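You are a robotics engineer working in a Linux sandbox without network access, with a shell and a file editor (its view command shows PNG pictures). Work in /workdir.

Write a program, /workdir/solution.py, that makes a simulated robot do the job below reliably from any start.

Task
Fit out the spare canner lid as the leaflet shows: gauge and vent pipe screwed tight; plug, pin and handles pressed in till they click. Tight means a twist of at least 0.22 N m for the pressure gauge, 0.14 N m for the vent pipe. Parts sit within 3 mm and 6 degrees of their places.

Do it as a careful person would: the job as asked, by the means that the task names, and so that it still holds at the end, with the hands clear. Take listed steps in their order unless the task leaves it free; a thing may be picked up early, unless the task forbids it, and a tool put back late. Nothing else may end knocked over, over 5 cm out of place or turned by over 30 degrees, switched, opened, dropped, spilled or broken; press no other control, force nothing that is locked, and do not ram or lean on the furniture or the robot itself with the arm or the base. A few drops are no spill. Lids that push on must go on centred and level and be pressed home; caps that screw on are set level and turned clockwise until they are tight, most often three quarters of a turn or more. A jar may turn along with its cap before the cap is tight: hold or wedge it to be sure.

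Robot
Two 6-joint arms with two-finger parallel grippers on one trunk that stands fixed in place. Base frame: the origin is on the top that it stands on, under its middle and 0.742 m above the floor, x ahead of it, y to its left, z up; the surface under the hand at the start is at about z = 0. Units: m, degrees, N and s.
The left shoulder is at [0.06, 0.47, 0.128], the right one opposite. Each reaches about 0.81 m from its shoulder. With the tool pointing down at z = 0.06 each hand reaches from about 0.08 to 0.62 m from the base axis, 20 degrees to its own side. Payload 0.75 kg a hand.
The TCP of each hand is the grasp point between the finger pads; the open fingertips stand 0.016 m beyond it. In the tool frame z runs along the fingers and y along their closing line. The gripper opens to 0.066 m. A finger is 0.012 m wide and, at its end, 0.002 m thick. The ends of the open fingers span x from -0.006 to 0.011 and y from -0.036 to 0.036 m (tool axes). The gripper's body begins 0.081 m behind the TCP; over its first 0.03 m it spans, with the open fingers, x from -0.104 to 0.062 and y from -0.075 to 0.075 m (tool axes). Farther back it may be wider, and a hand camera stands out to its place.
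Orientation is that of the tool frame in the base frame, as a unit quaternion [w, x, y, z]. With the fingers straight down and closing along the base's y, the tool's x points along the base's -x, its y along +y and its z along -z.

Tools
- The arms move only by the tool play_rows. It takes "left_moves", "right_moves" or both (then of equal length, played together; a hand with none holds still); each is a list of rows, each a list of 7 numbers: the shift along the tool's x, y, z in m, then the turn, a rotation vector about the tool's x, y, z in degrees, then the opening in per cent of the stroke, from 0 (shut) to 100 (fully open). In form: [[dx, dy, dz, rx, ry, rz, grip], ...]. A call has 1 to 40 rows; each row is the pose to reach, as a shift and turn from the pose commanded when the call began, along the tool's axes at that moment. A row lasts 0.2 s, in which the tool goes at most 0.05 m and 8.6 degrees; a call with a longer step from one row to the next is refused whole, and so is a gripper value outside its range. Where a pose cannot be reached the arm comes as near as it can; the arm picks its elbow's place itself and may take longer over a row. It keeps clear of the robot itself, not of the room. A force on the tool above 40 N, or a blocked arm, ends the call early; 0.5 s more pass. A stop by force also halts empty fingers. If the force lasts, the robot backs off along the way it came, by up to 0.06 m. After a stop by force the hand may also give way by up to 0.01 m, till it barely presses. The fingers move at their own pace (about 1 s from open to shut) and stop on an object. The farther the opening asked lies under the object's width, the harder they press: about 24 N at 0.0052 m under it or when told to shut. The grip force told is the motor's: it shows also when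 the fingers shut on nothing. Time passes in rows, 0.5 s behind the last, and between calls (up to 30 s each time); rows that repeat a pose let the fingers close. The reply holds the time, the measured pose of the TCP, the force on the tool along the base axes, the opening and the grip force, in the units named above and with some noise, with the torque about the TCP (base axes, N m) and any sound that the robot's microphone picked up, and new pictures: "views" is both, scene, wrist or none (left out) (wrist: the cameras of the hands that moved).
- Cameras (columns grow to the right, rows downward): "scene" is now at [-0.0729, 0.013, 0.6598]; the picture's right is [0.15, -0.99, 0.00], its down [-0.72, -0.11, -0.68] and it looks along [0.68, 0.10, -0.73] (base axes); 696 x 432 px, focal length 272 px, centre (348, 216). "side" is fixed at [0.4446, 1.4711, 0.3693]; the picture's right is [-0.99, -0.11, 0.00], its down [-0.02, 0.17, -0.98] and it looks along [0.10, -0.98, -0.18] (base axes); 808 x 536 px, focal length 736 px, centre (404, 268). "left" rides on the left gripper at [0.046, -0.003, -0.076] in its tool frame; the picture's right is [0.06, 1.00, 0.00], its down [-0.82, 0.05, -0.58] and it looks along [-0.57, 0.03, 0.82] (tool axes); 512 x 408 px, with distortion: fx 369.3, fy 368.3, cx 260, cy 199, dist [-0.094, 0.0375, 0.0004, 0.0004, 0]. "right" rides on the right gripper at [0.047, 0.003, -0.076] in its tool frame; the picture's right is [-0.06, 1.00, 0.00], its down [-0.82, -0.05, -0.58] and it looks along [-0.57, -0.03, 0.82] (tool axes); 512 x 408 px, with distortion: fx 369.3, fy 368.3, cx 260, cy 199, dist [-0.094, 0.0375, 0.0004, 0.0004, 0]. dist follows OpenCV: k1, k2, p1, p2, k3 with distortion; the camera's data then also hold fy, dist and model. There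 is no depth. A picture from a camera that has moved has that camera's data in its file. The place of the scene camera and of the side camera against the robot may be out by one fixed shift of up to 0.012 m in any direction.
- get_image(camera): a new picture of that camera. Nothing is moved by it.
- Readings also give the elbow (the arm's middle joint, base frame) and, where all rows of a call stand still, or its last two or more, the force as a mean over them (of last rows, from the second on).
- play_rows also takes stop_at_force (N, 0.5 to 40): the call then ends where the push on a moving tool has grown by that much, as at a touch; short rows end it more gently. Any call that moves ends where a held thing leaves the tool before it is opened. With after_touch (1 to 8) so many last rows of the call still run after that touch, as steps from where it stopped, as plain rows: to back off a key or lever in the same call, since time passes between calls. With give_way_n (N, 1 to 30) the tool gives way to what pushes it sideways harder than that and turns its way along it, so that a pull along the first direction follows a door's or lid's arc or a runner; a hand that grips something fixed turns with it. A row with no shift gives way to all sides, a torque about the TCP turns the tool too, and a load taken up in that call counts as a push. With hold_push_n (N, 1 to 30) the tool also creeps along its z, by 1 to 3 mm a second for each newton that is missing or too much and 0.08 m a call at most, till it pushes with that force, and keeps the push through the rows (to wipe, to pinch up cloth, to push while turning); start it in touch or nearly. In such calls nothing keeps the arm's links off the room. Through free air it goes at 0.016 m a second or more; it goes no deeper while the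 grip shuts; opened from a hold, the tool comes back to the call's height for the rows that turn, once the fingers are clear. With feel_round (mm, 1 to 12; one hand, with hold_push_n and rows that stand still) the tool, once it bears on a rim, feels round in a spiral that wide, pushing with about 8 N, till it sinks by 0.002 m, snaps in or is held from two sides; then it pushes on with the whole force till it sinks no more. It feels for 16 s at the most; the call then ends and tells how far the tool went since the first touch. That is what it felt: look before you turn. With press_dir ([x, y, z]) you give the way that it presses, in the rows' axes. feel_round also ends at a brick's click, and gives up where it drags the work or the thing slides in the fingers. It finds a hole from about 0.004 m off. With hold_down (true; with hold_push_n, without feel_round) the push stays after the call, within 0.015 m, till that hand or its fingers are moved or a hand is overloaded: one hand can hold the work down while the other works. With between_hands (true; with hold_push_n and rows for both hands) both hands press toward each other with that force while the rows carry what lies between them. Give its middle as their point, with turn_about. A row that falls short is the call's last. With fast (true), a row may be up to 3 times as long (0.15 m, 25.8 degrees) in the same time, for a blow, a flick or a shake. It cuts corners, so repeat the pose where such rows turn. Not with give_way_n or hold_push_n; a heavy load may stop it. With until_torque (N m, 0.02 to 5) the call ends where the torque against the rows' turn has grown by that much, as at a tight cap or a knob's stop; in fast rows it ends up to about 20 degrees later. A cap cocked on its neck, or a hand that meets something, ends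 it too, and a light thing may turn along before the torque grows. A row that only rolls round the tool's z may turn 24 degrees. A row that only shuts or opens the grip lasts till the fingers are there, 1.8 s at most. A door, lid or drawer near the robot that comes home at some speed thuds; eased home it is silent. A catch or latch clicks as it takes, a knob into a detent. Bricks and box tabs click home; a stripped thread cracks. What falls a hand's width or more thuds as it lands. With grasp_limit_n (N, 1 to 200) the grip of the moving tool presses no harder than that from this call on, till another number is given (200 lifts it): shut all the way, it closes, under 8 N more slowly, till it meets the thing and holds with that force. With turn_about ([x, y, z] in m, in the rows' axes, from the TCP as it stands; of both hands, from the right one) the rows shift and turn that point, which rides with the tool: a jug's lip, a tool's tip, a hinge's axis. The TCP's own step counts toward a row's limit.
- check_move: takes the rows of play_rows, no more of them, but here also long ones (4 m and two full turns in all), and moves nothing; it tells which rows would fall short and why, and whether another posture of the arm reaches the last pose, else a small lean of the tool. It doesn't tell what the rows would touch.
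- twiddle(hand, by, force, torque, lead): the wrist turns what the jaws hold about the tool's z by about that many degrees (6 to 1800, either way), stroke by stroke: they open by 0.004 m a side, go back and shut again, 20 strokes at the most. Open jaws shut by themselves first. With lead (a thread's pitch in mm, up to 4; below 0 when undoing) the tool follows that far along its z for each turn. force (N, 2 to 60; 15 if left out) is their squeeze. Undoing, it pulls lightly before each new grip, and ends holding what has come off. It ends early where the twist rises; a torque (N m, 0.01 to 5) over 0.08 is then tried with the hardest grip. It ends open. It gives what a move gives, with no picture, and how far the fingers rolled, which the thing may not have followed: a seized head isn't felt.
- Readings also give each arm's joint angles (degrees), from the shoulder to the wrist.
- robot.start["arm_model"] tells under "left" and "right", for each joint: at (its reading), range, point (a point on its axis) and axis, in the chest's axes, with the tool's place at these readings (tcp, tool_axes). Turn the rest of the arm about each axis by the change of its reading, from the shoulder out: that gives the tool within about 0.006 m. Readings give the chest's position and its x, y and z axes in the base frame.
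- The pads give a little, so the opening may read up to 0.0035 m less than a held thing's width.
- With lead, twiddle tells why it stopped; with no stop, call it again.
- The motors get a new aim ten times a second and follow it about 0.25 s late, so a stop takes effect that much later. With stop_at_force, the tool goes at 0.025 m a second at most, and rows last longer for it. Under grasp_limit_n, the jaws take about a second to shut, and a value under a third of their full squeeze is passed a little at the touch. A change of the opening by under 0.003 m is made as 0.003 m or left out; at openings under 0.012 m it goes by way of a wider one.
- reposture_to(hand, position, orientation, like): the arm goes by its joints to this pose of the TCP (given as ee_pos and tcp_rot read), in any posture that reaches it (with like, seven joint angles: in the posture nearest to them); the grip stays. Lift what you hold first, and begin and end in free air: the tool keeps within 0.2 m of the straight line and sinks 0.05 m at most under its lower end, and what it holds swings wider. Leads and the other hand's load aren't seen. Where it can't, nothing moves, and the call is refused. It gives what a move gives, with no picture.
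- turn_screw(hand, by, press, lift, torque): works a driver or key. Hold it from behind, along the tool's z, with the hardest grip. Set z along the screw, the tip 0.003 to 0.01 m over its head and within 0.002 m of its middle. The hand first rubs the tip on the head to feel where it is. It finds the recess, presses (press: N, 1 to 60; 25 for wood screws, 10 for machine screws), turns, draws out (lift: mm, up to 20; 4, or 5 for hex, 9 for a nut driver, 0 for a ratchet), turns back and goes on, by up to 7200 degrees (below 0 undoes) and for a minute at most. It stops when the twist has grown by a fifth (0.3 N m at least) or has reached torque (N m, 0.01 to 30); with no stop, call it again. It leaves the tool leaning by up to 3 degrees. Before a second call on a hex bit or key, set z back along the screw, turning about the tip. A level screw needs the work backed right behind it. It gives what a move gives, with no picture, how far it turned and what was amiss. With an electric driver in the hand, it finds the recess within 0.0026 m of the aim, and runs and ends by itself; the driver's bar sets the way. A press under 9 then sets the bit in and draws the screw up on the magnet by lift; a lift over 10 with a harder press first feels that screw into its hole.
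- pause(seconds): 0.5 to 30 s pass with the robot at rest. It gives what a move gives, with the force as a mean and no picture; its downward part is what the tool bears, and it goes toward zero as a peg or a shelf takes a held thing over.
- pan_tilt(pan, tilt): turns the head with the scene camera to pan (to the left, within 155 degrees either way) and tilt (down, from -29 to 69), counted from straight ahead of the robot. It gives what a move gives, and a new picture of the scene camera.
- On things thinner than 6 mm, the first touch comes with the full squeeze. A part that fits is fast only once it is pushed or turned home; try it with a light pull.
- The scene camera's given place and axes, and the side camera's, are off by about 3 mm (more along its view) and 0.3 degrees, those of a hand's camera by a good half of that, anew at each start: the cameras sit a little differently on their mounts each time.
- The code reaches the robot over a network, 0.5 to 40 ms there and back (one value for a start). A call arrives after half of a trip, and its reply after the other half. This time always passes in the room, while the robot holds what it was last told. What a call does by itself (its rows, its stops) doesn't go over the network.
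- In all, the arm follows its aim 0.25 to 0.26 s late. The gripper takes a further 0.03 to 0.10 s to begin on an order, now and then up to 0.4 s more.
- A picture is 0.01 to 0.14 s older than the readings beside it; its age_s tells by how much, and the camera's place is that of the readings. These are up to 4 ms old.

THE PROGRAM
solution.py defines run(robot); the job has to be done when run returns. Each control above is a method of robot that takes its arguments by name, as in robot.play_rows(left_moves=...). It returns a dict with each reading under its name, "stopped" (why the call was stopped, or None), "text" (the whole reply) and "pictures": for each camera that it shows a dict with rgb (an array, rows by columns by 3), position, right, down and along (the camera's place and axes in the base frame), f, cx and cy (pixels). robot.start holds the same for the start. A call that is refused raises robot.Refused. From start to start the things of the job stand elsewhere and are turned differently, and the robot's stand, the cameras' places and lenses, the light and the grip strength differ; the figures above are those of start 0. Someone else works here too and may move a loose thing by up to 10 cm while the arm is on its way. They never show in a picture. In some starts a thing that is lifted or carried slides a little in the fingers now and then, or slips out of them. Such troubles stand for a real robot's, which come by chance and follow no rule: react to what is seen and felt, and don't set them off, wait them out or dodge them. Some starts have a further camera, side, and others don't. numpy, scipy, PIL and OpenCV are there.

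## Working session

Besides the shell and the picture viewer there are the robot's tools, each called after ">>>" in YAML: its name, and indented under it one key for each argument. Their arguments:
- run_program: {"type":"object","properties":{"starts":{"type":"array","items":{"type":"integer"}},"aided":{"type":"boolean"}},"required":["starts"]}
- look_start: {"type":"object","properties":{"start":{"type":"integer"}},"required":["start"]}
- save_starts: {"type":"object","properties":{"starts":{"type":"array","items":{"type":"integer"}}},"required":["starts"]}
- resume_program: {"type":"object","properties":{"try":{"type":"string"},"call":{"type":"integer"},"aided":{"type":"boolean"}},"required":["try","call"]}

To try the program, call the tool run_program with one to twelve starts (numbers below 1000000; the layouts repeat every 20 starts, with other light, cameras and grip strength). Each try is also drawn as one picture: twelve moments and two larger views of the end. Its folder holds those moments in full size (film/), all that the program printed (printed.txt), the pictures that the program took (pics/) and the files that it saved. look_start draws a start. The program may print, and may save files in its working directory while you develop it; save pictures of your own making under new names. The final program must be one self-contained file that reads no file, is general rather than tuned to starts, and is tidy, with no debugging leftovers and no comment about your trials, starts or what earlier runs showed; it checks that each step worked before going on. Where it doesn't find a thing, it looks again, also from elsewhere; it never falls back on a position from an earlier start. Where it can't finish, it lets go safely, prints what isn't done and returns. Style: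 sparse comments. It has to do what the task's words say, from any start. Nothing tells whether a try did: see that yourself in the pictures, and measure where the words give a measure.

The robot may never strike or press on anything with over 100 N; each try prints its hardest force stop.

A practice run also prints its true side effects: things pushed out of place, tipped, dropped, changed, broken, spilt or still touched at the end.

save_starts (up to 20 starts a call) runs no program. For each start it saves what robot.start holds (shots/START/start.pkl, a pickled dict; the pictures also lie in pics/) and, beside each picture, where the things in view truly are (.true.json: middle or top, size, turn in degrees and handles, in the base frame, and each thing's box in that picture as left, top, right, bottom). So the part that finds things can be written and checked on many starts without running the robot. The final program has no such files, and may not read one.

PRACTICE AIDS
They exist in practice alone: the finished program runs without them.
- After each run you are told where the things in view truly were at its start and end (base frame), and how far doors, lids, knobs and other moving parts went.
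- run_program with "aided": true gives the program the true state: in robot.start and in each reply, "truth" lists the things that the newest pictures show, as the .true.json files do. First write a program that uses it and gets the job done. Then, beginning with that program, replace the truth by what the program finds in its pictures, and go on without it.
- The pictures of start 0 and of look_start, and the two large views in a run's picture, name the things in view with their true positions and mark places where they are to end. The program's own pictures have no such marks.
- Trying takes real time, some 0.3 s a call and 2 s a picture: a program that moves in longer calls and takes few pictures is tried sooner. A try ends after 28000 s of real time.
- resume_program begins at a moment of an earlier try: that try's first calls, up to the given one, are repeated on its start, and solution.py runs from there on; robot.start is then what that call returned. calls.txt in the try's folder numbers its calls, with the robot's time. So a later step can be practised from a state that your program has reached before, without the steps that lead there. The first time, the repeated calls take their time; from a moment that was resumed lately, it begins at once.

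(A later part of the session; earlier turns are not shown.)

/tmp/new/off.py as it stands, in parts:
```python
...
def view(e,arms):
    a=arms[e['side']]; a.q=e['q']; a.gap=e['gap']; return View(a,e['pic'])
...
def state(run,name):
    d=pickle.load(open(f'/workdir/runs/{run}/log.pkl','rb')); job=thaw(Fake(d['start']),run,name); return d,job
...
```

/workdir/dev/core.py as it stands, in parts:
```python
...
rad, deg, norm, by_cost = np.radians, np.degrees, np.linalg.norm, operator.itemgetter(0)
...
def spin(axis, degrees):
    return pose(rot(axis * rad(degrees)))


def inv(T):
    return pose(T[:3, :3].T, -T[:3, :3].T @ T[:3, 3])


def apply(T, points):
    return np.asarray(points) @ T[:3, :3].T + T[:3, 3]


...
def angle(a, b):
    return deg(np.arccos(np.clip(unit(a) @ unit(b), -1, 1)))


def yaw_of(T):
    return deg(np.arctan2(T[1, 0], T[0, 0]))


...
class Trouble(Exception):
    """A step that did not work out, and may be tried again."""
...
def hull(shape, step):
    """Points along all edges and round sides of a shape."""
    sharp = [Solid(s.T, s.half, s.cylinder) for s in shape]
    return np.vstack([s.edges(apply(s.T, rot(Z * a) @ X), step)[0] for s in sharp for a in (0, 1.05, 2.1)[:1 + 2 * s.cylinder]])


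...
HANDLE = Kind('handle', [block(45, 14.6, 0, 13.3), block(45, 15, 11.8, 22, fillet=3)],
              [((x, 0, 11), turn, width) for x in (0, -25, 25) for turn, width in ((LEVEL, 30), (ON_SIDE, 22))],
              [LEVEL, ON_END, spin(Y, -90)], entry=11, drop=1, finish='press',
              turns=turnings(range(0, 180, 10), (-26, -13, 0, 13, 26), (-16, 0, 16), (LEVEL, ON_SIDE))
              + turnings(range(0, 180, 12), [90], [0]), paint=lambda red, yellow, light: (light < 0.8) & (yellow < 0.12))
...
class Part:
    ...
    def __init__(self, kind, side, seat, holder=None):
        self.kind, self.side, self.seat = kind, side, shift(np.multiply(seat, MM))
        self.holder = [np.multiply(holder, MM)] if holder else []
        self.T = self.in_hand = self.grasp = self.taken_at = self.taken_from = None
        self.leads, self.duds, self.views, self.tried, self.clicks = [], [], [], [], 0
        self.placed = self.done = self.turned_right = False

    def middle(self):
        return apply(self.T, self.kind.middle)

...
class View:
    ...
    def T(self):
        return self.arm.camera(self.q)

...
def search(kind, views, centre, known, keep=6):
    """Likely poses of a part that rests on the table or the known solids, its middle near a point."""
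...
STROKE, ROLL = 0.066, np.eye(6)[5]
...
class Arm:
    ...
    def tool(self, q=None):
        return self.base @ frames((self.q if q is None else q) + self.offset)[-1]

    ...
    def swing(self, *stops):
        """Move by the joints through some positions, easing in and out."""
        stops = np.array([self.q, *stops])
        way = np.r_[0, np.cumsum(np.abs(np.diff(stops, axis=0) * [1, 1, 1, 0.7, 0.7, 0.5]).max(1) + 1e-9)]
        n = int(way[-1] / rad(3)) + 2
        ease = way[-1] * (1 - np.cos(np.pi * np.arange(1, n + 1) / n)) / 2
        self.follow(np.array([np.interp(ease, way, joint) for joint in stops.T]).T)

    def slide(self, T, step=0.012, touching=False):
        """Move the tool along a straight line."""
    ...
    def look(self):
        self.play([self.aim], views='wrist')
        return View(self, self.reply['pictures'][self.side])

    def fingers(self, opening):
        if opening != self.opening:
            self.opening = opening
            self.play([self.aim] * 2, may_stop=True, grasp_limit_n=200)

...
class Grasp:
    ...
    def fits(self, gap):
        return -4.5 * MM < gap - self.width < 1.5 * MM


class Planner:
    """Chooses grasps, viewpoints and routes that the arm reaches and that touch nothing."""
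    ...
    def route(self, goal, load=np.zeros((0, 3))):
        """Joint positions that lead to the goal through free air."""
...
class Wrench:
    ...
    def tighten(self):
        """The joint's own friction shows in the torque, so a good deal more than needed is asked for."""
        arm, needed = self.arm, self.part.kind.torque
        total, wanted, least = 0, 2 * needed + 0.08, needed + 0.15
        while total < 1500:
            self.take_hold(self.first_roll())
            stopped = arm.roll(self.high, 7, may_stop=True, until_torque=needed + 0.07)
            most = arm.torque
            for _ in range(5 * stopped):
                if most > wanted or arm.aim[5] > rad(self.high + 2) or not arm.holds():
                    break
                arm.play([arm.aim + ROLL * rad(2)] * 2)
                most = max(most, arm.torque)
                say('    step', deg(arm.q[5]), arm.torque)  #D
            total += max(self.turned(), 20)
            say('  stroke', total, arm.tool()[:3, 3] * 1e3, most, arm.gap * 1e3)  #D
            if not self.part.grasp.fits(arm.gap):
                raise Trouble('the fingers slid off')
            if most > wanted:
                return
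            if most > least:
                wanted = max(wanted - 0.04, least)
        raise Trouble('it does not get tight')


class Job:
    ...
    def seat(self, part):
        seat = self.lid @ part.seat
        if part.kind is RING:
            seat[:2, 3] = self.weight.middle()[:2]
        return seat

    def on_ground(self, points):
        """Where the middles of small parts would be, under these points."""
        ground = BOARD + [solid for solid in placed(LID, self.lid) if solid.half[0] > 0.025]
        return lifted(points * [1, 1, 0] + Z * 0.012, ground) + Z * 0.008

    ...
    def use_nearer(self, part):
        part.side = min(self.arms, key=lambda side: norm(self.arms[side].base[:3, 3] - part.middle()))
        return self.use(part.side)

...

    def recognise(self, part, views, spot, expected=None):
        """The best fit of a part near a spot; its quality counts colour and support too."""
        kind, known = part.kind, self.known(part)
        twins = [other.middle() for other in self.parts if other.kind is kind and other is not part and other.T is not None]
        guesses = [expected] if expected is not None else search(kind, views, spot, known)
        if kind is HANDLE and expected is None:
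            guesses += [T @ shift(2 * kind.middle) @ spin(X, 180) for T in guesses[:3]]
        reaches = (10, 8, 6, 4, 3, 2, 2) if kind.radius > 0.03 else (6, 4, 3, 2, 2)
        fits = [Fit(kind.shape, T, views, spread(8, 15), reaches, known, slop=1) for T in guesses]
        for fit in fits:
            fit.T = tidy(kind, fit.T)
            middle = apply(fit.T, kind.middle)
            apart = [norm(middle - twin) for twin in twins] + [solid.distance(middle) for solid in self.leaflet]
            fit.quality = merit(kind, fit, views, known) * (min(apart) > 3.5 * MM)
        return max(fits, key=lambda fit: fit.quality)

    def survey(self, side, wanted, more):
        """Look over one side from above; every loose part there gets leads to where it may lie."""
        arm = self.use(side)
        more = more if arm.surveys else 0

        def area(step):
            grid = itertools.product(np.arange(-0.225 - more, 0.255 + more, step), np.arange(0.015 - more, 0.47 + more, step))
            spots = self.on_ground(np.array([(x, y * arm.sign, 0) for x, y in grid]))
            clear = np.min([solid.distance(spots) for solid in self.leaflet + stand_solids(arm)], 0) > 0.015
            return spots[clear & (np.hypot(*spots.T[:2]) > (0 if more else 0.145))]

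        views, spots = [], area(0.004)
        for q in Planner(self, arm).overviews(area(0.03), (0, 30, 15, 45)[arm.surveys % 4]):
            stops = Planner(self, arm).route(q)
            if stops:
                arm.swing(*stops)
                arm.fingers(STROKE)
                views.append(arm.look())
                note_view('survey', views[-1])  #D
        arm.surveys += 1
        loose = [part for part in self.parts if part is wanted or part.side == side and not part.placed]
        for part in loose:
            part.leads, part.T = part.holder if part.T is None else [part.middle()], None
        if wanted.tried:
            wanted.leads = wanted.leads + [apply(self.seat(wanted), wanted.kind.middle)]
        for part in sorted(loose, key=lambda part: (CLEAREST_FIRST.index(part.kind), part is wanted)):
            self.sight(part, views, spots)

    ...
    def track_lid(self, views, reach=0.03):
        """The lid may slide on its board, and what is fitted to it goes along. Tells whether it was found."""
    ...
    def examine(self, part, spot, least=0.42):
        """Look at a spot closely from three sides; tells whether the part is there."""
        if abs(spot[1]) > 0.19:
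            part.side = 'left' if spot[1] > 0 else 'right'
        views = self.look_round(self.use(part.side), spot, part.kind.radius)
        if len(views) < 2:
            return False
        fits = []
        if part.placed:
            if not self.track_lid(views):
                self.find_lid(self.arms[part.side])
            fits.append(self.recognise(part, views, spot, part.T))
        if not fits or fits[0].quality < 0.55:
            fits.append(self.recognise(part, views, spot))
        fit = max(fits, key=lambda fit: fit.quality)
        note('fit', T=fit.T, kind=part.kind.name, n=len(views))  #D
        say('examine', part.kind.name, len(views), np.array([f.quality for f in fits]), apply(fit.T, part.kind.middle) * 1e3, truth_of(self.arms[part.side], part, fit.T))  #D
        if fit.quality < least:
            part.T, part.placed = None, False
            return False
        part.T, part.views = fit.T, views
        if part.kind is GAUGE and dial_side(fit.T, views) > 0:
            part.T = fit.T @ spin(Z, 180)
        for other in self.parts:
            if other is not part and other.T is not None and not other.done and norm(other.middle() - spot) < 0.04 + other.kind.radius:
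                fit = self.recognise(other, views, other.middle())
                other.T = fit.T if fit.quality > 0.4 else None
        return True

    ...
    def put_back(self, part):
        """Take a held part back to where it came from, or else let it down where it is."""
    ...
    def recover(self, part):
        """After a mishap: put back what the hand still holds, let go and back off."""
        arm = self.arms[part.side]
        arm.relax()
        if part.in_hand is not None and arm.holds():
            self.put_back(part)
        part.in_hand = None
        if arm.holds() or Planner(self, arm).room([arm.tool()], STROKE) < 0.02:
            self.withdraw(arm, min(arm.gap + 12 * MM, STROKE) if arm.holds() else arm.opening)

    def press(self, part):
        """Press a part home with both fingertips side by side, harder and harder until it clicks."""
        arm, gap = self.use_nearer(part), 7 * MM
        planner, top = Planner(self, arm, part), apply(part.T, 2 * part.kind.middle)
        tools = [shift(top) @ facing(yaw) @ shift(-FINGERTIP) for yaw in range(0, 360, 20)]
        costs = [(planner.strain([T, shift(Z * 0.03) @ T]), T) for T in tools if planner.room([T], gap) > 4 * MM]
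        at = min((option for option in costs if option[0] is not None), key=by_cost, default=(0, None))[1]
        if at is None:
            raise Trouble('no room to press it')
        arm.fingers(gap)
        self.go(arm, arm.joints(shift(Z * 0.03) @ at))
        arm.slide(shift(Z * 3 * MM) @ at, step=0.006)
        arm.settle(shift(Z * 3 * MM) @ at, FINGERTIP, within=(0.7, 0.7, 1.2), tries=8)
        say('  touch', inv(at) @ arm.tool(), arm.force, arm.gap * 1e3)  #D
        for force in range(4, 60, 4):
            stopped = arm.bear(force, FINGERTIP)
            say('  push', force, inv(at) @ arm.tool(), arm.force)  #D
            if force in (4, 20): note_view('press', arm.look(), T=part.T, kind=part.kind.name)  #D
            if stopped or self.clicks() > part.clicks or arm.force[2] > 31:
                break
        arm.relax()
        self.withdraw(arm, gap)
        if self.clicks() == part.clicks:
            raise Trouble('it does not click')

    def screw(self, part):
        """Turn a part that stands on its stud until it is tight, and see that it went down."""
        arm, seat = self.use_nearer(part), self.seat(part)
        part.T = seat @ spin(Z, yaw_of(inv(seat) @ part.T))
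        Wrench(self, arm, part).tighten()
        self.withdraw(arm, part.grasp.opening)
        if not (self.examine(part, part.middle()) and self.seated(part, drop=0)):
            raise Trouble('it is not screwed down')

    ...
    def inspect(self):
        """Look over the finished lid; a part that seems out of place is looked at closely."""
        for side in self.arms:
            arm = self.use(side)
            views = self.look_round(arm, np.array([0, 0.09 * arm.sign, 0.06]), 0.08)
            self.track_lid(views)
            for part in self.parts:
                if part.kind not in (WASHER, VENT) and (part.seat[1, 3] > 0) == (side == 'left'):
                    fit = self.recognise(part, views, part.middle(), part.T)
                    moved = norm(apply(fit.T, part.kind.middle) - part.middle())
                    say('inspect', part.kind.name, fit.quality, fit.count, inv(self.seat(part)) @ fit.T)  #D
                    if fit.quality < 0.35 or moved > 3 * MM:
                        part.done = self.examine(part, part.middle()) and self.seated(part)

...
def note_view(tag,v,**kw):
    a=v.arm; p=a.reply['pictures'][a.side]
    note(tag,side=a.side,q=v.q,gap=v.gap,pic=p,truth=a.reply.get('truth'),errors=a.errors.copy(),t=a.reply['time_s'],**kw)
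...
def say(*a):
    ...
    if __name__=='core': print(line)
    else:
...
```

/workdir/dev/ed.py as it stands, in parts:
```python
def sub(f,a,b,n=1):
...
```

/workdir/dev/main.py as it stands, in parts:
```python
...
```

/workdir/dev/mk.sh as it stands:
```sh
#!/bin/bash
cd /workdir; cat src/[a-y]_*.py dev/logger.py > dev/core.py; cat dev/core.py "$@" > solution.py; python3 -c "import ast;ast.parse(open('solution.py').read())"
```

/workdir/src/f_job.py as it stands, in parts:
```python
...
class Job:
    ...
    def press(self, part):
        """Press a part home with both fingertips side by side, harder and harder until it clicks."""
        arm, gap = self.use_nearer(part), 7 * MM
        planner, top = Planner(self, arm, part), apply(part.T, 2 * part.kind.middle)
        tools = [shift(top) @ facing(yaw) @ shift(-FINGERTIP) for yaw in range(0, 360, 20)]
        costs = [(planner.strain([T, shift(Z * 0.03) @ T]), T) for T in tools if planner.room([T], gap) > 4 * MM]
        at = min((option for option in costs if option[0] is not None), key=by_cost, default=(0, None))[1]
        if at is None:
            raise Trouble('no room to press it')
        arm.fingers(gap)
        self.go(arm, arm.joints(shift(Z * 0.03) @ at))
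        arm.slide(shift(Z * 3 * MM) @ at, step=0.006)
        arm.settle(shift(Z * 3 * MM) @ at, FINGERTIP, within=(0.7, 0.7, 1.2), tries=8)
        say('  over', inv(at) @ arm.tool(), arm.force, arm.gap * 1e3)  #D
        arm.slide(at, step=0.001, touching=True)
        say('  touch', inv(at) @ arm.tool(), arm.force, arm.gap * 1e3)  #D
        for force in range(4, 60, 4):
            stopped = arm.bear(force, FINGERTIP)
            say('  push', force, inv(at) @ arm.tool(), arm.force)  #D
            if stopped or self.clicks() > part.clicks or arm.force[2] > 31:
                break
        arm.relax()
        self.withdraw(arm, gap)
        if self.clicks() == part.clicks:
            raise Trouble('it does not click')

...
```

```bash
cd /workdir; PYTHONPATH=dev python3 - <<'E'
from ed import *
sub('f','''        say('  touch', inv(at) @ arm.tool(), arm.force, arm.gap * 1e3)  #D
''','''        say('  over', inv(at) @ arm.tool(), arm.force, arm.gap * 1e3)  #D
        arm.slide(at, step=0.001, touching=True)
        say('  touch', inv(at) @ arm.tool(), arm.force, arm.gap * 1e3)  #D
''')
sub('f','''            if force in (4, 20): note_view('press', arm.look(), T=part.T, kind=part.kind.name)  #D
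''','')
E
cat dev/tq.py; python3 dev/tq.py 043; awk '/MARK before 2/,/MARK before 3/' runs/043_start110/log.txt | grep "stroke\|step\|TROUBLE\|window\|STOP\|SOUND" | cut -c1-130 | tail -42
```

```text
import sys,glob,re
for pat in sys.argv[1:]:
  for f in sorted(glob.glob(f'/workdir/runs/{pat}*/log.txt')):
    k=None; out={1:'',2:''}
    for l in open(f):
        w=l.split()
        if 'MARK' in l: k=int(w[-1])
        if k in out:
            if w[1]=='stroke': out[k]+=' %s%d:%s'%(']' if out[k] and out[k][-1]==',' else '',float(w[2]),w[-2][1:] if w[-2][0]=='0' else w[-2])
            if w[1]=='step': out[k]+='%s%s,'%('' if out[k] and out[k][-1]==',' else ' [',w[-1][1:] if w[-1][0]=='0' else w[-1])
            if w[1]=='window': out[k]+=' W'
    for k in out:
        s=out[k]; free=[float(x) for x in re.findall(r' \d+:(-?\d*\.\d+)',s)]
        print(f.split('/')[3][4:],'gv'[k-1],'free %.2f..%.2f'%(min(free,default=0),max(free,default=0)),re.sub(r'( \d+:-?\d*\.\d+)+( \d+:-?\d*\.\d+)',r'\2',s)[:230])
start100 g free 0.07..0.10  W 926:.10 [.28,.49,.75, ]1103:.75
start100 v free 0.01..0.22  W 1060:.22 [.30,.40, ]1105:.40
start103 g free 0.07..0.13  W 907:.12 [.35,.55, ]1084:.55
start103 v free 0.04..0.17  W 1056:.17 [.32,.35,.52, ]1109:.52
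start104 g free 0.10..0.13  W 918:.10 [.12,.42,.59, ]1086:.59
start104 v free 0.07..0.14  W 1051:.13 [.29,.48, ]1113:.48
start108 g free 0.08..0.14  W 920:.11 [.09,.41,.69, ]1089:.69
start108 v free 0.10..0.16  W 1055:.10 [.42, ]1090:.42
start109 g free 0.07..0.14  W 919:.09 [.30,.48,.69, ]1090:.69
start109 v free 0.05..0.14  W 1207:.13 [.24,.29,.33,.30,.32, ]1227:.33 [.27,.33, ]1247:.33
start110 g free 0.05..0.12  W 926:.06 [.56, ]1087:.56
start110 v free 0.01..0.11  W 1054:.08 [.28,.30,.32,.31,.36, ]1094:.36 1169:.01 W [.33,.40, ]20:.40
start113 g free 0.07..0.37  W 1285:.37 [.19,.40,.71, ]1305:.71
start113 v free -0.04..0.11  W 1001:.09 [.29,.33,.33,.24,.22, ]1050:.33 1117:-0.04 W [.32,.29,.26,.29,.18, ]20:.32 [.30,.31,.28,.24,.19, ]40:.31 [.29, ]60:.29
start115 g free 0.09..0.16  W 929:.10 [.18,.50,.71, ]1088:.71
start115 v free 0.06..0.13  W 1059:.09 [.30,.29,.46, ]1101:.46
start116 g free 0.07..0.11  W 915:.11 [.30,.60, ]1086:.60
start116 v free 0.05..0.14  W 1055:.12 [.23,.30,.35,.37, ]1087:.37
start117 g free 0.10..0.11  W 925:.10 [.27,.48,.73, ]1088:.73
start117 v free 0.06..0.11  W 1058:.06 [.44, ]1086:.44
start118 g free 0.09..0.11  W 915:.10 [.23,.50,.72, ]1088:.72
start118 v free 0.03..0.24  W 1053:.24 [.30,.32,.46, ]1075:.46
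start119 g free 0.08..0.14  W 925:.11 [.07,.42,.67, ]1087:.67
start119 v free 0.04..0.12  W 1050:.07 [.25,.32,.30,.36, ]1080:.36
289|1232|703 window -4 72
297|1249|717   stroke 75.81 (0.53 72.39 74.91) 0.05 24.10
301|1260|724   stroke 150.97 (0.44 72.38 75.14) 0.05 25.60
310|1276|736   stroke 226.53 (2.75 74.56 74.36) 0.07 24.50
316|1289|744   stroke 302.10 (0.79 73.02 75.99) 0.07 24.50
322|1302|753   stroke 377.04 (0.21 72.29 73.94) 0.07 25.90
328|1315|762   stroke 452.20 (1.79 73.73 74.72) 0.09 24.50
337|1330|774   stroke 527.25 (1.80 74.30 74.03) 0.10 24.50
343|1343|783   stroke 602.83 (1.48 73.73 74.09) 0.10 25.90
350|1359|793   stroke 678.34 (1.59 73.93 73.80) 0.10 24.50
356|1373|801   stroke 753.58 (0.72 73.59 74.64) 0.11 24.50
363|1387|811   stroke 829.08 (1.49 73.93 73.80) 0.09 25.90
369|1400|820   stroke 904.12 (1.31 73.80 73.76) 0.07 24.50
374|1413|827   stroke 979.56 (0.19 72.33 75.09) 0.09 25.60
379|1426|835   stroke 1054.81 (0.51 72.71 73.60) 0.08 25.90
388|1443|847   STOPPED stopped in row 6 (left hand): the torque grew by the amount asked; the commanded pose is now the measured o
389|1446|848     step 28.57 0.28
390|1449|848     step 30.63 0.30
391|1451|849     step 32.40 0.32
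392|1454|850     step 34.32 0.31
393|1456|851     step 36.20 0.36
393|1456|851   stroke 1094.86 (0.26 73.33 72.36) 0.36 24.10
402|1475|865   STOPPED stopped in row 12 (left hand): the held thing left the tool; the commanded pose is now the measured one
402|1475|865   stroke 1169.92 (13.03 84.44 75.38) 0.01 0.00
402|1475|865 TROUBLE vent pipe the fingers slid off
411|1501|885 window -4 72
421|1520|908   STOPPED stopped in row 3 (left hand): the torque grew by the amount asked; the commanded pose is now the measured o
422|1522|908     step 0.81 0.33
423|1524|910     step 2.61 0.40
423|1524|910   stroke 20 (0.95 69.47 73.97) 0.40 24.50
```

```bash
cd /workdir; awk '/MARK before 0/,/MARK before 1/' runs/043_start109/log.txt | grep "examine\|off\|TROUBLE\|plan\|held" | cut -c1-170; grep -h "examine washer" runs/04[13]*/log.txt | grep " 5[5-9]\.[0-9]*) \| 6[0-2]\.[0-9]*) " | sed 's/.*tilt//' | cut -d' ' -f2 | tr '\n' ' '
```

```text
53|275|178 examine washer 3 (0.84) (99.90 -310.52 23.27) true-est (0.10 0.52 -1.27) tilt 0/0.4 yaw -90.0
53|309|178 plan washer 0.71 (1, 0, 4, 0) direct
64|334|208 held 0.85 176 [-0.1 -0.0 -0.1 0.0 -0.2 -0.0] 25.80 true-est (0.20 0.35 -1.87) tilt 0/0.5 yaw -90.0
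66|342|214 held 0.82 176 [-0.0 -0.1 -0.0 0.0 -0.5 -0.0] 25.80 true-est (-0.32 0.44 -0.90) tilt 1/0.3 yaw -118.0
83|369|232 held 0.83 177 [0.1 -0.1 -0.3 0.0 -0.2 0.0] 25.80 true-est (-0.98 0.14 -0.75) tilt 1/0.3 yaw -117.0
104|401|253 held 0.84 177 [-0.0 -0.1 -0.0 0.0 -0.1 0.0] 25.80 true-est (-0.29 0.49 -0.76) tilt 1/0.4 yaw -117.0
121|432|281 examine washer 3 (0.60) (-0.21 0.72 59.77) true-est (0.21 0.28 -1.77) tilt 0/9.1 yaw -117.0
121|432|281 off [-0.5 0.7 1.4 -2.8 -8.8 -34.7] 9.09
121|479|281 plan washer 1.07 (1, 0, 4, 0) direct
132|505|308 held 0.82 173 [-1.6 -0.0 -0.4 0.1 -0.9 -0.0] 24.10 true-est (-0.19 0.23 -0.47) tilt 5/6.4 yaw -102.0
134|511|313 held 0.83 174 [-0.0 -0.0 0.0 0.1 -0.0 0.0] 24.10 true-est (-0.89 0.01 -0.88) tilt 2/0.3 yaw -52.0
151|543|330 held 0.84 173 [0.0 -0.0 0.0 0.1 0.3 0.0] 24.10 true-est (-0.89 -0.20 -0.17) tilt 2/0.6 yaw -52.0
162|564|343 held 0.86 173 [0.1 -0.1 0.1 0.1 2.8 0.0] 24.10 true-est (-0.05 -0.34 -0.76) tilt 4/2.3 yaw -53.0
171|582|354 held 0.85 173 [-0.0 -0.1 0.0 0.1 0.2 0.0] 24.10 true-est (-0.05 0.76 -0.61) tilt 2/0.1 yaw -52.0
191|614|375 held 0.85 173 [0.0 -0.1 0.0 0.1 1.5 0.0] 24.10 true-est (-0.83 0.30 -0.22) tilt 3/1.4 yaw -53.0
193|623|379 TROUBLE washer it does not go on
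207|673|409 examine washer 3 (0.87) (-2.36 0.67 68.98) true-est (-0.64 0.33 0.02) tilt 59/58.5 yaw -118.0
207|707|409 plan washer 2.53 (1, -40, 2.5, 0) direct
219|741|448 held 0.91 189 [2.3 -0.1 0.5 0.0 4.4 0.0] 25.80 true-est (-0.02 -0.45 -0.47) tilt 54/53.8 yaw -123.0
221|752|454 held 0.88 187 [0.1 -0.1 -0.0 0.0 0.1 -0.0] 25.80 true-est (-0.79 -0.02 -1.08) tilt 2/0.3 yaw -47.0
241|792|483 examine washer 3 (0.65) (-1.13 -2.82 59.64) true-est (-0.87 -0.18 -1.64) tilt 0/9.4 yaw -47.0
241|792|483 off [-0.3 -0.4 1.3 -7.1 -7.6 -85.6] 9.45
241|805|483 plan washer 1.08 (1, 0, 4, 0) direct
257|841|512 held 0.79 181 [-1.2 0.1 -0.2 0.0 -7.9 -0.0] 25.50 true-est (0.06 0.65 -1.40) tilt 1/1.9 yaw -47.0
259|846|515 held 0.81 181 [-0.0 0.0 -0.0 0.0 -1.0 0.0] 25.50 true-est (-0.31 0.13 -1.50) tilt 2/1.2 yaw -67.0
287|924|562 examine washer 3 (0.85) (-1.63 -2.96 58.70) true-est (-0.37 -0.04 -0.70) tilt 0/0.3 yaw -55.0
287|924|562 off [-0.8 -0.5 0.3 -0.4 -0.2 -130.6] 0.32
0/0.3 0/0.5 0/0.5 0/0.4 0/0.2 0/0.4 0/0.6 0/0.7 0/0.5 0/0.4 0/0.1 0/0.4 0/0.2 0/0.4 0/0.2 0/0.3 0/9.1 0/9.4 0/0.3 0/4.1 0/6.3 0/0.2 0/0.4 0/0.4 0/9.2 0/0.1 0/1.3 
```

```bash
cd /workdir; PYTHONPATH=dev python3 - <<'E'
from ed import *
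sub('f','total, wanted, least = 0, 2 * needed + 0.08, needed + 0.15','total, wanted, least = 0, 1.5 * needed + 0.1, needed + 0.11')
sub('f','wanted = max(wanted - 0.04, least)','wanted = max(wanted - 0.025, least)')
sub('f','''    def recognise(self, part, views, spot, expected=None):''','''    def recognise(self, part, views, spot, expected=()):''')
sub('f','''        guesses = [expected] if expected is not None else search(kind, views, spot, known)
        if kind is HANDLE and expected is None:''','''        guesses = expected or search(kind, views, spot, known)
        if kind is HANDLE and not expected:''')
sub('f','''            fits.append(self.recognise(part, views, spot, part.T))''','''            fits.append(self.recognise(part, views, spot, [part.T, self.on_seat(part)]))''')
sub('f','''self.recognise(part, views, part.middle(), part.T)''','''self.recognise(part, views, part.middle(), [part.T])''')
sub('f','''    def on_ground(self, points):''','''    def on_seat(self, part):
        """The part on its seat, turned as it is now."""
        return self.seat(part) @ spin(Z, yaw_of(inv(self.seat(part)) @ part.T))

    def on_ground(self, points):''')
sub('f','''        arm, seat = self.use_nearer(part), self.seat(part)
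        part.T = seat @ spin(Z, yaw_of(inv(seat) @ part.T))
''','''        arm = self.use_nearer(part)
        part.T = self.on_seat(part)
''')
E
dev/mk.sh dev/main.py; cd dev; cat > s3.py <<'E'
from off import *
for f in sorted(glob.glob('/workdir/runs/04[13]*/log.pkl')):
    run=f.split('/')[3]; d,job=state(run,'before 1'); log=d['log']; out=[]
    for i,e in enumerate(log):
        if e['tag']=='fit' and e['kind']=='washer' and e['T'][2,3]>.05 and e['T'][2,2]>.9:
            ws=[x for x in log[max(0,i-12):i] if x['tag']=='round'][-3:]; views=[view(w,job.arms) for w in ws]; p=job.parts[0]; p.T=e['T']; p.done=False; job.track_lid(views)
            a=job.recognise(p,views,None,[e['T']]); b=job.recognise(p,views,None,[job.on_seat(p)])
            out.append('%.2f/%.1f -> %.2f/%.1f'%(a.quality,angle(a.T[:3,2],Z),b.quality,angle(b.T[:3,2],Z)))
    print(run,out); del d,log
E
python3 s3.py | grep -v "|"
```

```text
041_start81 ['0.81/0.2 -> 0.81/0.3']
041_start82 ['0.79/0.6 -> 0.79/0.6']
041_start85 ['0.86/0.5 -> 0.85/0.4']
041_start86 ['0.78/0.3 -> 0.78/0.3']
041_start87 ['0.78/0.4 -> 0.78/0.3']
041_start89 ['0.79/0.4 -> 0.79/0.3']
041_start90 ['0.77/0.5 -> 0.77/0.5']
041_start91 ['0.79/0.5 -> 0.79/0.6']
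041_start92 ['0.80/0.3 -> 0.80/0.4']
041_start94 ['0.80/0.4 -> 0.80/0.4']
041_start96 ['0.72/0.1 -> 0.73/0.0']
041_start97 ['0.80/0.3 -> 0.80/0.4']
043_start100 ['0.84/0.2 -> 0.76/0.1']
043_start103 ['0.81/0.6 -> 0.82/0.5']
043_start104 ['0.80/0.1 -> 0.80/0.1']
043_start108 ['0.82/0.1 -> 0.81/0.1']
043_start109 ['0.60/9.4 -> 0.81/0.1', '0.65/9.7 -> 0.82/0.2', '0.85/0.4 -> 0.85/0.3']
043_start110 ['0.81/0.4 -> 0.81/0.4']
043_start113 ['0.65/7.4 -> 0.82/0.2']
043_start115 ['0.82/0.2 -> 0.73/1.3']
043_start116 ['0.77/0.3 -> 0.77/0.3']
043_start117 ['0.79/0.3 -> 0.79/0.4']
043_start118 ['0.61/9.3 -> 0.86/0.3', '0.87/0.2 -> 0.86/0.0']
043_start119 ['0.73/1.3 -> 0.73/1.4']
```

```bash
cd /workdir; PYTHONPATH=dev python3 - <<'E'
from ed import *
sub('b','self.leads, self.duds, self.views, self.tried, self.clicks = [], [], [], [], 0','self.leads, self.duds, self.falls, self.views, self.tried, self.clicks = [], [], [], [], [], 0')
sub('f','''            self.put_back(part)
        part.in_hand = None''','''            self.put_back(part)
        elif part.in_hand is not None:
            part.falls = list(self.on_ground(apply(arm.tool() @ part.in_hand, [part.kind.middle])))
        part.in_hand = None''')
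sub('f','''wanted.leads = wanted.leads + [apply(self.seat(wanted), wanted.kind.middle)]''','''wanted.leads = wanted.leads + wanted.falls + [apply(self.seat(wanted), wanted.kind.middle)]''')
E
cat > dev/drop.py <<'E'
_go=Job.go
RNG=[None]
def _dropping(self,arm,q,held=None):
    if RNG[0] is None: RNG[0]=np.random.default_rng(int(abs(arm.robot.start['pictures']['left']['position'][0])*1e7)%100003)
    rng=RNG[0]
    if held is not None and q is not None and not hasattr(held,'dropped') and norm(arm.tool(q)[:2,3])<.2:
        held.dropped=True
        if rng.random()<.75:
            stops=Planner(self,arm,held).route(q,apply(held.in_hand, held.kind.hull[::3]))
            if stops:
                S=np.array([arm.q,*stops]); way=np.r_[0,np.cumsum(np.abs(np.diff(S,axis=0)[:,:5]).max(1)+1e-9)]; t=rng.uniform(.35,1)*way[-1]
                arm.swing(*S[1:][way[1:]<t],np.array([np.interp(t,way,j) for j in S.T]))
                say('DROP',held.kind.name,apply(arm.tool()@held.in_hand,held.kind.middle)*1e3)
                arm.fingers(min(arm.gap+.012,STROKE)); arm.fingers(0); raise Trouble('injected')
    return _go(self,arm,q,held)
Job.go=_dropping
E
dev/mk.sh dev/drop.py dev/main.py; rm -rf /tmp/src_046; cp -r src /tmp/src_046; df -h /workdir | tail -1
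```

```text
/dev/vda        252G  9.4G   72G  12% /
```

>>> run_program:
  starts: [120,121,123,124,126,127,129,131]
  aided: true

```text
start 120: the program ran to its end; ended at 2991 s after 1877 calls; force stops 0; side effects: none; picture: runs/046_start120/film.png
truly, at the start (base frame, m): gauge washer middle [0.445, -0.315, 0.022], turned -90.0 degrees; regulator weight middle [0.483, 0.219, 0.037], turned 171.0 degrees; weight ring middle [0.37, 0.23, 0.024], turned -90.0 degrees; weight ring middle [0.37, 0.315, 0.024], turned -90.0 degrees; pressure gauge middle [0.514, -0.273, 0.023], turned -19.0 degrees; vent pipe middle [0.195, 0.298, 0.026], turned -145.0 degrees; safety plug middle [0.543, -0.19, 0.01], turned -31.0 degrees; lock pin middle [0.438, -0.403, 0.007], turned -169.0 degrees; lid handle middle [0.298, 0.24, 0.023], turned -31.0 degrees; lid handle middle [0.226, -0.272, 0.023], turned 142.0 degrees; spare canner lid middle [0.345, -0.005, 0.042], turned -90.0 degrees; canner board middle [0.355, -0.005, 0.016], turned -90.0 degrees; canner leaflet middle [0.632, 0.2, 0.133], turned -91.0 degrees
truly, at the end (base frame, m): gauge washer middle [0.344, -0.005, 0.058], turned 62.0 degrees; regulator weight middle [0.343, 0.067, 0.098], turned 160.0 degrees; weight ring middle [0.342, 0.067, 0.081], turned -3.0 degrees; weight ring middle [0.342, 0.068, 0.088], turned 48.0 degrees; pressure gauge middle [0.344, -0.005, 0.099], turned -89.0 degrees; vent pipe middle [0.343, 0.067, 0.075], turned 40.0 degrees; safety plug middle [0.344, -0.077, 0.064], turned 6.0 degrees; lock pin middle [0.272, -0.005, 0.067], turned -1.0 degrees; lid handle middle [0.342, 0.155, 0.039], turned 91.0 degrees; lid handle middle [0.345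, -0.165, 0.039], turned 90.0 degrees
69|256|207 TROUBLE washer injected
221|695|509 TROUBLE gauge it has moved
287|810|581 TROUBLE gauge it has moved
573|1148|763 TROUBLE gauge it has moved
993|2190|1564 TROUBLE ring injected
1010|2260|1625 TROUBLE ring stopped in row 18 (left hand): the arm was blocked (hand on so
1090|2437|1772 TROUBLE ring injected
1176|2682|1996 TROUBLE plug injected
1343|3016|2312 TROUBLE handle injected
1671|3390|2535 TROUBLE handle it has moved
1760|3560|2708 TROUBLE handle injected
1877|3808|2991 ALL DONE []

start 121: the program ran to its end; ended at 2374 s after 1794 calls; force stops 0; side effects: none; picture: runs/046_start121/film.png
truly, at the start (base frame, m): gauge washer middle [0.345, -0.315, 0.022], turned -90.0 degrees; regulator weight middle [0.303, 0.379, 0.025], turned 18.0 degrees; weight ring middle [0.27, 0.23, 0.024], turned -90.0 degrees; weight ring middle [0.27, 0.315, 0.024], turned -90.0 degrees; pressure gauge middle [0.428, -0.237, 0.02], turned 81.0 degrees; vent pipe middle [0.086, 0.245, 0.015], turned -151.0 degrees; safety plug middle [0.277, -0.356, 0.022], turned 57.0 degrees; lock pin middle [0.441, -0.128, 0.008], turned 53.0 degrees; lid handle middle [0.181, 0.266, 0.023], turned -131.0 degrees; lid handle middle [0.109, -0.342, 0.023], turned -130.0 degrees; spare canner lid middle [0.245, -0.005, 0.042], turned -90.0 degrees; canner board middle [0.255, -0.005, 0.016], turned -90.0 degrees; canner leaflet middle [0.536, 0.225, 0.133], turned -89.0 degrees
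truly, at the end (base frame, m): gauge washer middle [0.245, -0.005, 0.058], turned -72.0 degrees; regulator weight middle [0.245, 0.067, 0.098], turned 33.0 degrees; weight ring middle [0.245, 0.067, 0.081], turned -79.0 degrees; weight ring middle [0.246, 0.066, 0.088], turned 90.0 degrees; pressure gauge middle [0.245, -0.005, 0.099], turned -148.0 degrees; vent pipe middle [0.245, 0.067, 0.075], turned -5.0 degrees; safety plug middle [0.245, -0.077, 0.064], turned -13.0 degrees; lock pin middle [0.173, -0.005, 0.067], turned -120.0 degrees; lid handle middle [0.245, 0.155, 0.039], turned 91.0 degrees; lid handle middle [0.245, -0.165, 0.039], turned 90.0 degrees; canner leaflet middle [0.536, 0.225, 0.133], turned -89.0 degrees
396|577|406 TROUBLE gauge injected
732|1577|1141 TROUBLE ring injected
818|1829|1340 TROUBLE ring injected
902|2073|1543 TROUBLE plug injected
1169|2524|1907 TROUBLE handle injected
1794|3245|2374 ALL DONE []

start 123: the program ran to its end; ended at 3369 s after 2233 calls; force stops 0; side effects: none; picture: runs/046_start123/film.png
truly, at the start (base frame, m): gauge washer middle [0.345, -0.315, 0.022], turned -90.0 degrees; regulator weight middle [0.39, 0.323, 0.037], turned -77.0 degrees; weight ring middle [0.27, 0.23, 0.024], turned -90.0 degrees; weight ring middle [0.27, 0.315, 0.024], turned -90.0 degrees; pressure gauge middle [0.401, -0.339, 0.023], turned -61.0 degrees; vent pipe middle [0.355, 0.23, 0.032], turned -90.0 degrees; safety plug middle [0.372, -0.273, 0.022], turned 1.0 degrees; lid handle middle [0.097, 0.23, 0.023], turned 99.0 degrees; lid handle middle [0.125, -0.268, 0.023], turned -64.0 degrees; spare canner lid middle [0.245, -0.005, 0.042], turned -90.0 degrees; canner board middle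 [0.255, -0.005, 0.016], turned -90.0 degrees; canner leaflet middle [0.525, 0.215, 0.133], turned -90.0 degrees
truly, at the end (base frame, m): gauge washer middle [0.277, -0.04, 0.054], turned -17.0 degrees; regulator weight middle [0.24, 0.067, 0.098], turned 47.0 degrees; weight ring middle [0.24, 0.067, 0.081], turned -166.0 degrees; weight ring middle [0.241, 0.066, 0.088], turned -149.0 degrees; pressure gauge middle [0.401, -0.339, 0.023], turned -61.0 degrees; vent pipe middle [0.24, 0.067, 0.075], turned 66.0 degrees; safety plug middle [0.244, -0.077, 0.064], turned 33.0 degrees; lock pin middle [0.17, -0.007, 0.067], turned -160.0 degrees; lid handle middle [0.238, 0.155, 0.039], turned 92.0 degrees; lid handle middle [0.247, -0.165, 0.039], turned -88.0 degrees; canner leaflet middle [0.525, 0.215, 0.133], turned -90.0 degrees
71|267|216 TROUBLE washer injected
114|475|344 TROUBLE washer no way to grasp it
134|544|398 TROUBLE washer no way to grasp it
154|612|450 TROUBLE washer no way to grasp it
174|699|504 TROUBLE washer no way to grasp it
194|791|558 TROUBLE washer no way to grasp it
214|869|612 TROUBLE washer no way to grasp it
234|951|670 TROUBLE washer no way to grasp it
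254|1069|725 TROUBLE washer no way to grasp it
274|1180|783 TROUBLE washer no way to grasp it
294|1270|839 TROUBLE washer no way to grasp it
314|1339|894 TROUBLE washer no way to grasp it
334|1417|948 TROUBLE washer no way to grasp it
354|1491|999 TROUBLE washer no way to grasp it
374|1579|1054 TROUBLE washer no way to grasp it
394|1688|1108 TROUBLE washer no way to grasp it
395|1692|1122 GAVE UP 0 could not fit the washer: no way to grasp it
426|1798|1205 TROUBLE vent pipe injected
579|2312|1589 TROUBLE weight injected
662|2569|1810 TROUBLE ring injected
1071|3150|2266 TROUBLE pin injected
1154|3362|2450 TROUBLE pin it does not click
1377|3698|2775 TROUBLE handle injected
1407|3797|2884 TROUBLE handle it has moved
2143|4208|3180 TROUBLE handle injected
2233|4374|3369 NOT DONE [0, 1]

start 124: the program ran to its end; ended at 3578 s after 1546 calls; force stops 0; side effects: none; picture: runs/046_start124/film.png
truly, at the start (base frame, m): gauge washer middle [0.395, -0.315, 0.022], turned -90.0 degrees; regulator weight middle [0.432, 0.265, 0.037], turned -94.0 degrees; weight ring middle [0.32, 0.23, 0.024], turned -90.0 degrees; weight ring middle [0.32, 0.315, 0.024], turned -90.0 degrees; pressure gauge middle [0.484, -0.172, 0.019], turned -128.0 degrees; vent pipe middle [0.107, 0.123, 0.01], turned -37.0 degrees; safety plug middle [0.442, -0.314, 0.022], turned -146.0 degrees; lock pin middle [0.321, -0.286, 0.02], turned 61.0 degrees; lid handle middle [0.18, 0.281, 0.023], turned 71.0 degrees; lid handle middle [0.185, -0.336, 0.023], turned -40.0 degrees; spare canner lid middle [0.295, -0.005, 0.042], turned -90.0 degrees; canner board middle [0.305, -0.005, 0.016], turned -90.0 degrees; canner leaflet middle [0.575, 0.215, 0.133], turned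 -90.0 degrees
truly, at the end (base frame, m): gauge washer middle [0.294, -0.005, 0.058], turned -64.0 degrees; regulator weight middle [0.295, 0.066, 0.098], turned -63.0 degrees; weight ring middle [0.296, 0.066, 0.081], turned -100.0 degrees; weight ring middle [0.348, 0.146, 0.016], turned -95.0 degrees; pressure gauge middle [0.295, -0.005, 0.099], turned -89.0 degrees; vent pipe middle [0.295, 0.067, 0.075], turned 172.0 degrees; safety plug middle [0.295, -0.077, 0.064], turned 123.0 degrees; lock pin middle [0.223, -0.005, 0.067], turned 73.0 degrees; lid handle middle [0.295, 0.155, 0.039], turned -89.0 degrees; lid handle middle [0.295, -0.165, 0.039], turned -90.0 degrees; canner leaflet middle [0.575, 0.215, 0.133], turned -90.0 degrees
64|244|202 TROUBLE washer injected
269|925|711 TROUBLE vent pipe injected
297|1101|830 TROUBLE vent pipe no way to grasp it
305|1159|867 TROUBLE vent pipe no way to grasp it
567|2056|1471 TROUBLE weight injected
657|2302|1679 TROUBLE ring injected
759|2561|1892 TROUBLE ring injected
783|2677|1993 TROUBLE ring no way to grasp it
791|2735|2034 TROUBLE ring no way to grasp it
799|2789|2075 TROUBLE ring no way to grasp it
807|2860|2118 TROUBLE ring no way to grasp it
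815|2915|2159 TROUBLE ring no way to grasp it
823|2962|2199 TROUBLE ring no way to grasp it
831|3011|2240 TROUBLE ring no way to grasp it
839|3066|2280 TROUBLE ring no way to grasp it
847|3139|2322 TROUBLE ring no way to grasp it
855|3194|2363 TROUBLE ring no way to grasp it
863|3254|2404 TROUBLE ring no way to grasp it
871|3308|2446 TROUBLE ring no way to grasp it
879|3351|2486 TROUBLE ring no way to grasp it
887|3396|2527 TROUBLE ring no way to grasp it
895|3441|2568 TROUBLE ring no way to grasp it
896|3443|2571 GAVE UP 5 could not fit the ring: no way to grasp it
917|3481|2614 TROUBLE plug injected
1115|3676|2819 TROUBLE pin injected
1326|3954|3067 TROUBLE handle injected
1437|4175|3283 TROUBLE handle injected
1546|4574|3578 NOT DONE [5]

start 126: the program ran to its end; ended at 3111 s after 1699 calls; force stops 0; side effects: none; picture: runs/046_start126/film.png
truly, at the start (base frame, m): gauge washer middle [0.445, -0.315, 0.022], turned -90.0 degrees; regulator weight middle [0.22, 0.348, 0.037], turned -127.0 degrees; weight ring middle [0.37, 0.23, 0.024], turned -90.0 degrees; weight ring middle [0.37, 0.315, 0.024], turned -90.0 degrees; pressure gauge middle [0.388, -0.386, 0.018], turned 48.0 degrees; vent pipe middle [0.24, 0.212, 0.026], turned -98.0 degrees; safety plug middle [0.503, -0.312, 0.022], turned -156.0 degrees; lock pin middle [0.397, -0.234, 0.02], turned 171.0 degrees; lid handle middle [0.255, 0.255, 0.023], turned -90.0 degrees; lid handle middle [0.289, -0.381, 0.02], turned 156.0 degrees; spare canner lid middle [0.345, -0.005, 0.042], turned -90.0 degrees; canner board middle [0.355, -0.005, 0.016], turned -90.0 degrees; canner leaflet middle [0.636, 0.199, 0.133], turned -91.0 degrees
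truly, at the end (base frame, m): gauge washer middle [0.345, -0.005, 0.058], turned -82.0 degrees; regulator weight middle [0.346, 0.067, 0.098], turned -150.0 degrees; weight ring middle [0.346, 0.067, 0.081], turned -55.0 degrees; weight ring middle [0.346, 0.067, 0.088], turned -30.0 degrees; pressure gauge middle [0.345, -0.005, 0.099], turned -104.0 degrees; vent pipe middle [0.346, 0.067, 0.075], turned -160.0 degrees; safety plug middle [0.345, -0.077, 0.064], turned -112.0 degrees; lock pin middle [0.268, -0.131, 0.019], turned 96.0 degrees; lid handle middle [0.346, 0.155, 0.039], turned -90.0 degrees; lid handle middle [0.344, -0.165, 0.039], turned 89.0 degrees
182|540|384 TROUBLE gauge injected
350|1072|821 TROUBLE vent pipe injected
572|1748|1281 TROUBLE weight injected
659|1999|1502 TROUBLE ring injected
747|2252|1719 TROUBLE ring injected
863|2544|1977 TROUBLE plug injected
1011|3071|2337 TROUBLE pin injected
1074|3178|2442 TROUBLE pin no way to grasp it
1113|3220|2475 TROUBLE pin no way to grasp it
1152|3265|2510 TROUBLE pin no way to grasp it
1191|3310|2544 TROUBLE pin no way to grasp it
1230|3344|2577 TROUBLE pin no way to grasp it
1269|3379|2610 TROUBLE pin no way to grasp it
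1308|3418|2644 TROUBLE pin no way to grasp it
1347|3457|2678 TROUBLE pin no way to grasp it
1386|3495|2711 TROUBLE pin no way to grasp it
1425|3528|2744 TROUBLE pin no way to grasp it
1464|3564|2778 TROUBLE pin no way to grasp it
1503|3597|2811 TROUBLE pin no way to grasp it
1542|3630|2845 TROUBLE pin no way to grasp it
1581|3665|2878 TROUBLE pin no way to grasp it
1582|3666|2882 GAVE UP 7 could not fit the pin: no way to grasp it
1699|3905|3111 NOT DONE [7]

start 127: the program ran to its end; ended at 3218 s after 1448 calls; force stops 0; side effects: none; picture: runs/046_start127/film.png
truly, at the start (base frame, m): gauge washer middle [0.445, -0.315, 0.022], turned -90.0 degrees; regulator weight middle [0.276, 0.256, 0.037], turned 103.0 degrees; weight ring middle [0.37, 0.23, 0.024], turned -90.0 degrees; weight ring middle [0.37, 0.315, 0.024], turned -90.0 degrees; pressure gauge middle [0.449, -0.377, 0.02], turned -22.0 degrees; vent pipe middle [0.486, 0.397, 0.014], turned 66.0 degrees; safety plug middle [0.509, -0.297, 0.022], turned 135.0 degrees; lock pin middle [0.403, -0.207, 0.02], turned -18.0 degrees; lid handle middle [0.173, 0.308, 0.019], turned -138.0 degrees; lid handle middle [0.179, -0.278, 0.02], turned -119.0 degrees; spare canner lid middle [0.345, -0.005, 0.042], turned -90.0 degrees; canner board middle [0.355, -0.005, 0.016], turned -90.0 degrees; canner leaflet middle [0.627, 0.227, 0.133], turned -90.0 degrees
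truly, at the end (base frame, m): gauge washer middle [0.345, -0.004, 0.058], turned -141.0 degrees; regulator weight middle [0.345, 0.066, 0.098], turned 133.0 degrees; weight ring middle [0.345, 0.066, 0.081], turned -1.0 degrees; weight ring middle [0.345, 0.066, 0.088], turned -171.0 degrees; pressure gauge middle [0.345, -0.005, 0.099], turned -105.0 degrees; vent pipe middle [0.345, 0.067, 0.075], turned 97.0 degrees; safety plug middle [0.345, -0.077, 0.064], turned -75.0 degrees; lock pin middle [0.273, -0.005, 0.067], turned -111.0 degrees; lid handle middle [0.345, 0.155, 0.039], turned -89.0 degrees; lid handle middle [0.345, -0.165, 0.039], turned 90.0 degrees
64|241|190 TROUBLE washer injected
223|630|489 TROUBLE gauge injected
425|1317|992 TROUBLE vent pipe injected
478|1454|1124 TROUBLE vent pipe stopped in row 9 (left hand): the held thing left the tool
660|1962|1476 TROUBLE weight injected
743|2226|1696 TROUBLE ring injected
766|2302|1772 TROUBLE ring stopped in row 18 (left hand): the arm was blocked (hand on som
840|2488|1922 TROUBLE ring injected
956|2771|2161 TROUBLE plug injected
1043|3016|2356 TROUBLE plug it does not click
1167|3338|2626 TROUBLE pin injected
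1351|3668|2981 TROUBLE handle injected
1448|3860|3218 ALL DONE []

start 129: the program ran to its end; ended at 3976 s after 2855 calls; force stops 0; side effects: none; picture: runs/046_start129/film.png
truly, at the start (base frame, m): gauge washer middle [0.345, -0.315, 0.022], turned -90.0 degrees; regulator weight middle [0.192, 0.376, 0.031], turned 172.0 degrees; weight ring middle [0.27, 0.23, 0.024], turned -90.0 degrees; weight ring middle [0.27, 0.315, 0.024], turned -90.0 degrees; pressure gauge middle [0.357, -0.361, 0.023], turned -118.0 degrees; vent pipe middle [0.328, 0.343, 0.026], turned -160.0 degrees; safety plug middle [0.254, -0.272, 0.022], turned -38.0 degrees; lock pin middle [0.399, -0.225, 0.02], turned 92.0 degrees; lid handle middle [0.178, 0.254, 0.023], turned 46.0 degrees; lid handle middle [0.1, -0.251, 0.023], turned 57.0 degrees; spare canner lid middle [0.245, -0.005, 0.042], turned -90.0 degrees; canner board middle [0.255, -0.005, 0.016], turned -90.0 degrees; canner leaflet middle [0.525, 0.215, 0.133], turned -90.0 degrees
truly, at the end (base frame, m): gauge washer middle [0.244, -0.005, 0.058], turned -135.0 degrees; regulator weight middle [0.244, 0.067, 0.098], turned -48.0 degrees; weight ring middle [0.184, 0.14, 0.016], turned -123.0 degrees; weight ring middle [0.245, 0.067, 0.081], turned -139.0 degrees; pressure gauge middle [0.245, -0.005, 0.099], turned -91.0 degrees; vent pipe middle [0.245, 0.067, 0.075], turned -54.0 degrees; safety plug middle [0.245, -0.077, 0.064], turned -148.0 degrees; lock pin middle [0.173, -0.005, 0.067], turned -98.0 degrees; lid handle middle [0.244, 0.155, 0.039], turned -90.0 degrees; lid handle middle [0.245, -0.165, 0.039], turned -90.0 degrees; canner leaflet middle [0.525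, 0.215, 0.133], turned -90.0 degrees
68|269|218 TROUBLE washer injected
556|893|657 TROUBLE gauge injected
923|1507|1131 TROUBLE vent pipe injected
1119|2157|1507 TROUBLE weight injected
1206|2420|1733 TROUBLE ring injected
1258|2596|1891 TROUBLE ring injected
1289|2759|2016 TROUBLE ring no way to grasp it
1297|2829|2059 TROUBLE ring no way to grasp it
1305|2887|2100 TROUBLE ring no way to grasp it
1313|2937|2141 TROUBLE ring no way to grasp it
1321|2989|2181 TROUBLE ring no way to grasp it
1329|3045|2222 TROUBLE ring no way to grasp it
1337|3119|2264 TROUBLE ring no way to grasp it
1345|3176|2304 TROUBLE ring no way to grasp it
1353|3237|2344 TROUBLE ring no way to grasp it
1361|3292|2386 TROUBLE ring no way to grasp it
1369|3336|2425 TROUBLE ring no way to grasp it
1377|3381|2466 TROUBLE ring no way to grasp it
1385|3428|2506 TROUBLE ring no way to grasp it
1393|3473|2546 TROUBLE ring no way to grasp it
1401|3516|2586 TROUBLE ring no way to grasp it
1402|3518|2590 GAVE UP 5 could not fit the ring: no way to grasp it
1480|3684|2742 TROUBLE plug injected
1683|3971|3012 TROUBLE pin injected
2059|4405|3407 TROUBLE handle injected
2779|4918|3775 TROUBLE handle injected
2855|5124|3976 NOT DONE [5]

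start 131: the program ran to its end; ended at 2752 s after 1219 calls; force stops 0; side effects: none; picture: runs/046_start131/film.png
truly, at the start (base frame, m): gauge washer middle [0.445, -0.315, 0.022], turned -90.0 degrees; regulator weight middle [0.244, 0.402, 0.015], turned -179.0 degrees; weight ring middle [0.37, 0.23, 0.024], turned -90.0 degrees; weight ring middle [0.37, 0.315, 0.024], turned -90.0 degrees; pressure gauge middle [0.523, -0.137, 0.021], turned 63.0 degrees; vent pipe middle [0.482, 0.35, 0.026], turned 20.0 degrees; safety plug middle [0.411, -0.401, 0.01], turned -109.0 degrees; lock pin middle [0.467, -0.41, 0.007], turned -155.0 degrees; lid handle middle [0.255, 0.255, 0.023], turned -90.0 degrees; lid handle middle [0.2, -0.295, 0.023], turned -180.0 degrees; spare canner lid middle [0.345, -0.005, 0.042], turned -90.0 degrees; canner board middle [0.355, -0.005, 0.016], turned -90.0 degrees; canner leaflet middle [0.625, 0.215, 0.133], turned -90.0 degrees
truly, at the end (base frame, m): gauge washer middle [0.345, -0.006, 0.058], turned -52.0 degrees; regulator weight middle [0.345, 0.067, 0.098], turned 141.0 degrees; weight ring middle [0.345, 0.067, 0.081], turned -75.0 degrees; weight ring middle [0.346, 0.067, 0.088], turned 145.0 degrees; pressure gauge middle [0.345, -0.006, 0.099], turned -91.0 degrees; vent pipe middle [0.345, 0.066, 0.075], turned -135.0 degrees; safety plug middle [0.345, -0.078, 0.064], turned -57.0 degrees; lock pin middle [0.273, -0.005, 0.067], turned 133.0 degrees; lid handle middle [0.345, 0.154, 0.039], turned -90.0 degrees; lid handle middle [0.344, -0.166, 0.039], turned 89.0 degrees
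144|527|371 TROUBLE gauge injected
311|951|752 TROUBLE vent pipe injected
524|1479|1143 TROUBLE weight injected
618|1886|1402 TROUBLE ring injected
729|2185|1654 TROUBLE ring injected
881|2604|2013 TROUBLE pin injected
1010|2969|2313 TROUBLE handle it has moved
1021|3002|2340 TROUBLE handle it has moved
1043|3045|2382 TROUBLE handle injected
1219|3418|2752 ALL DONE []
```

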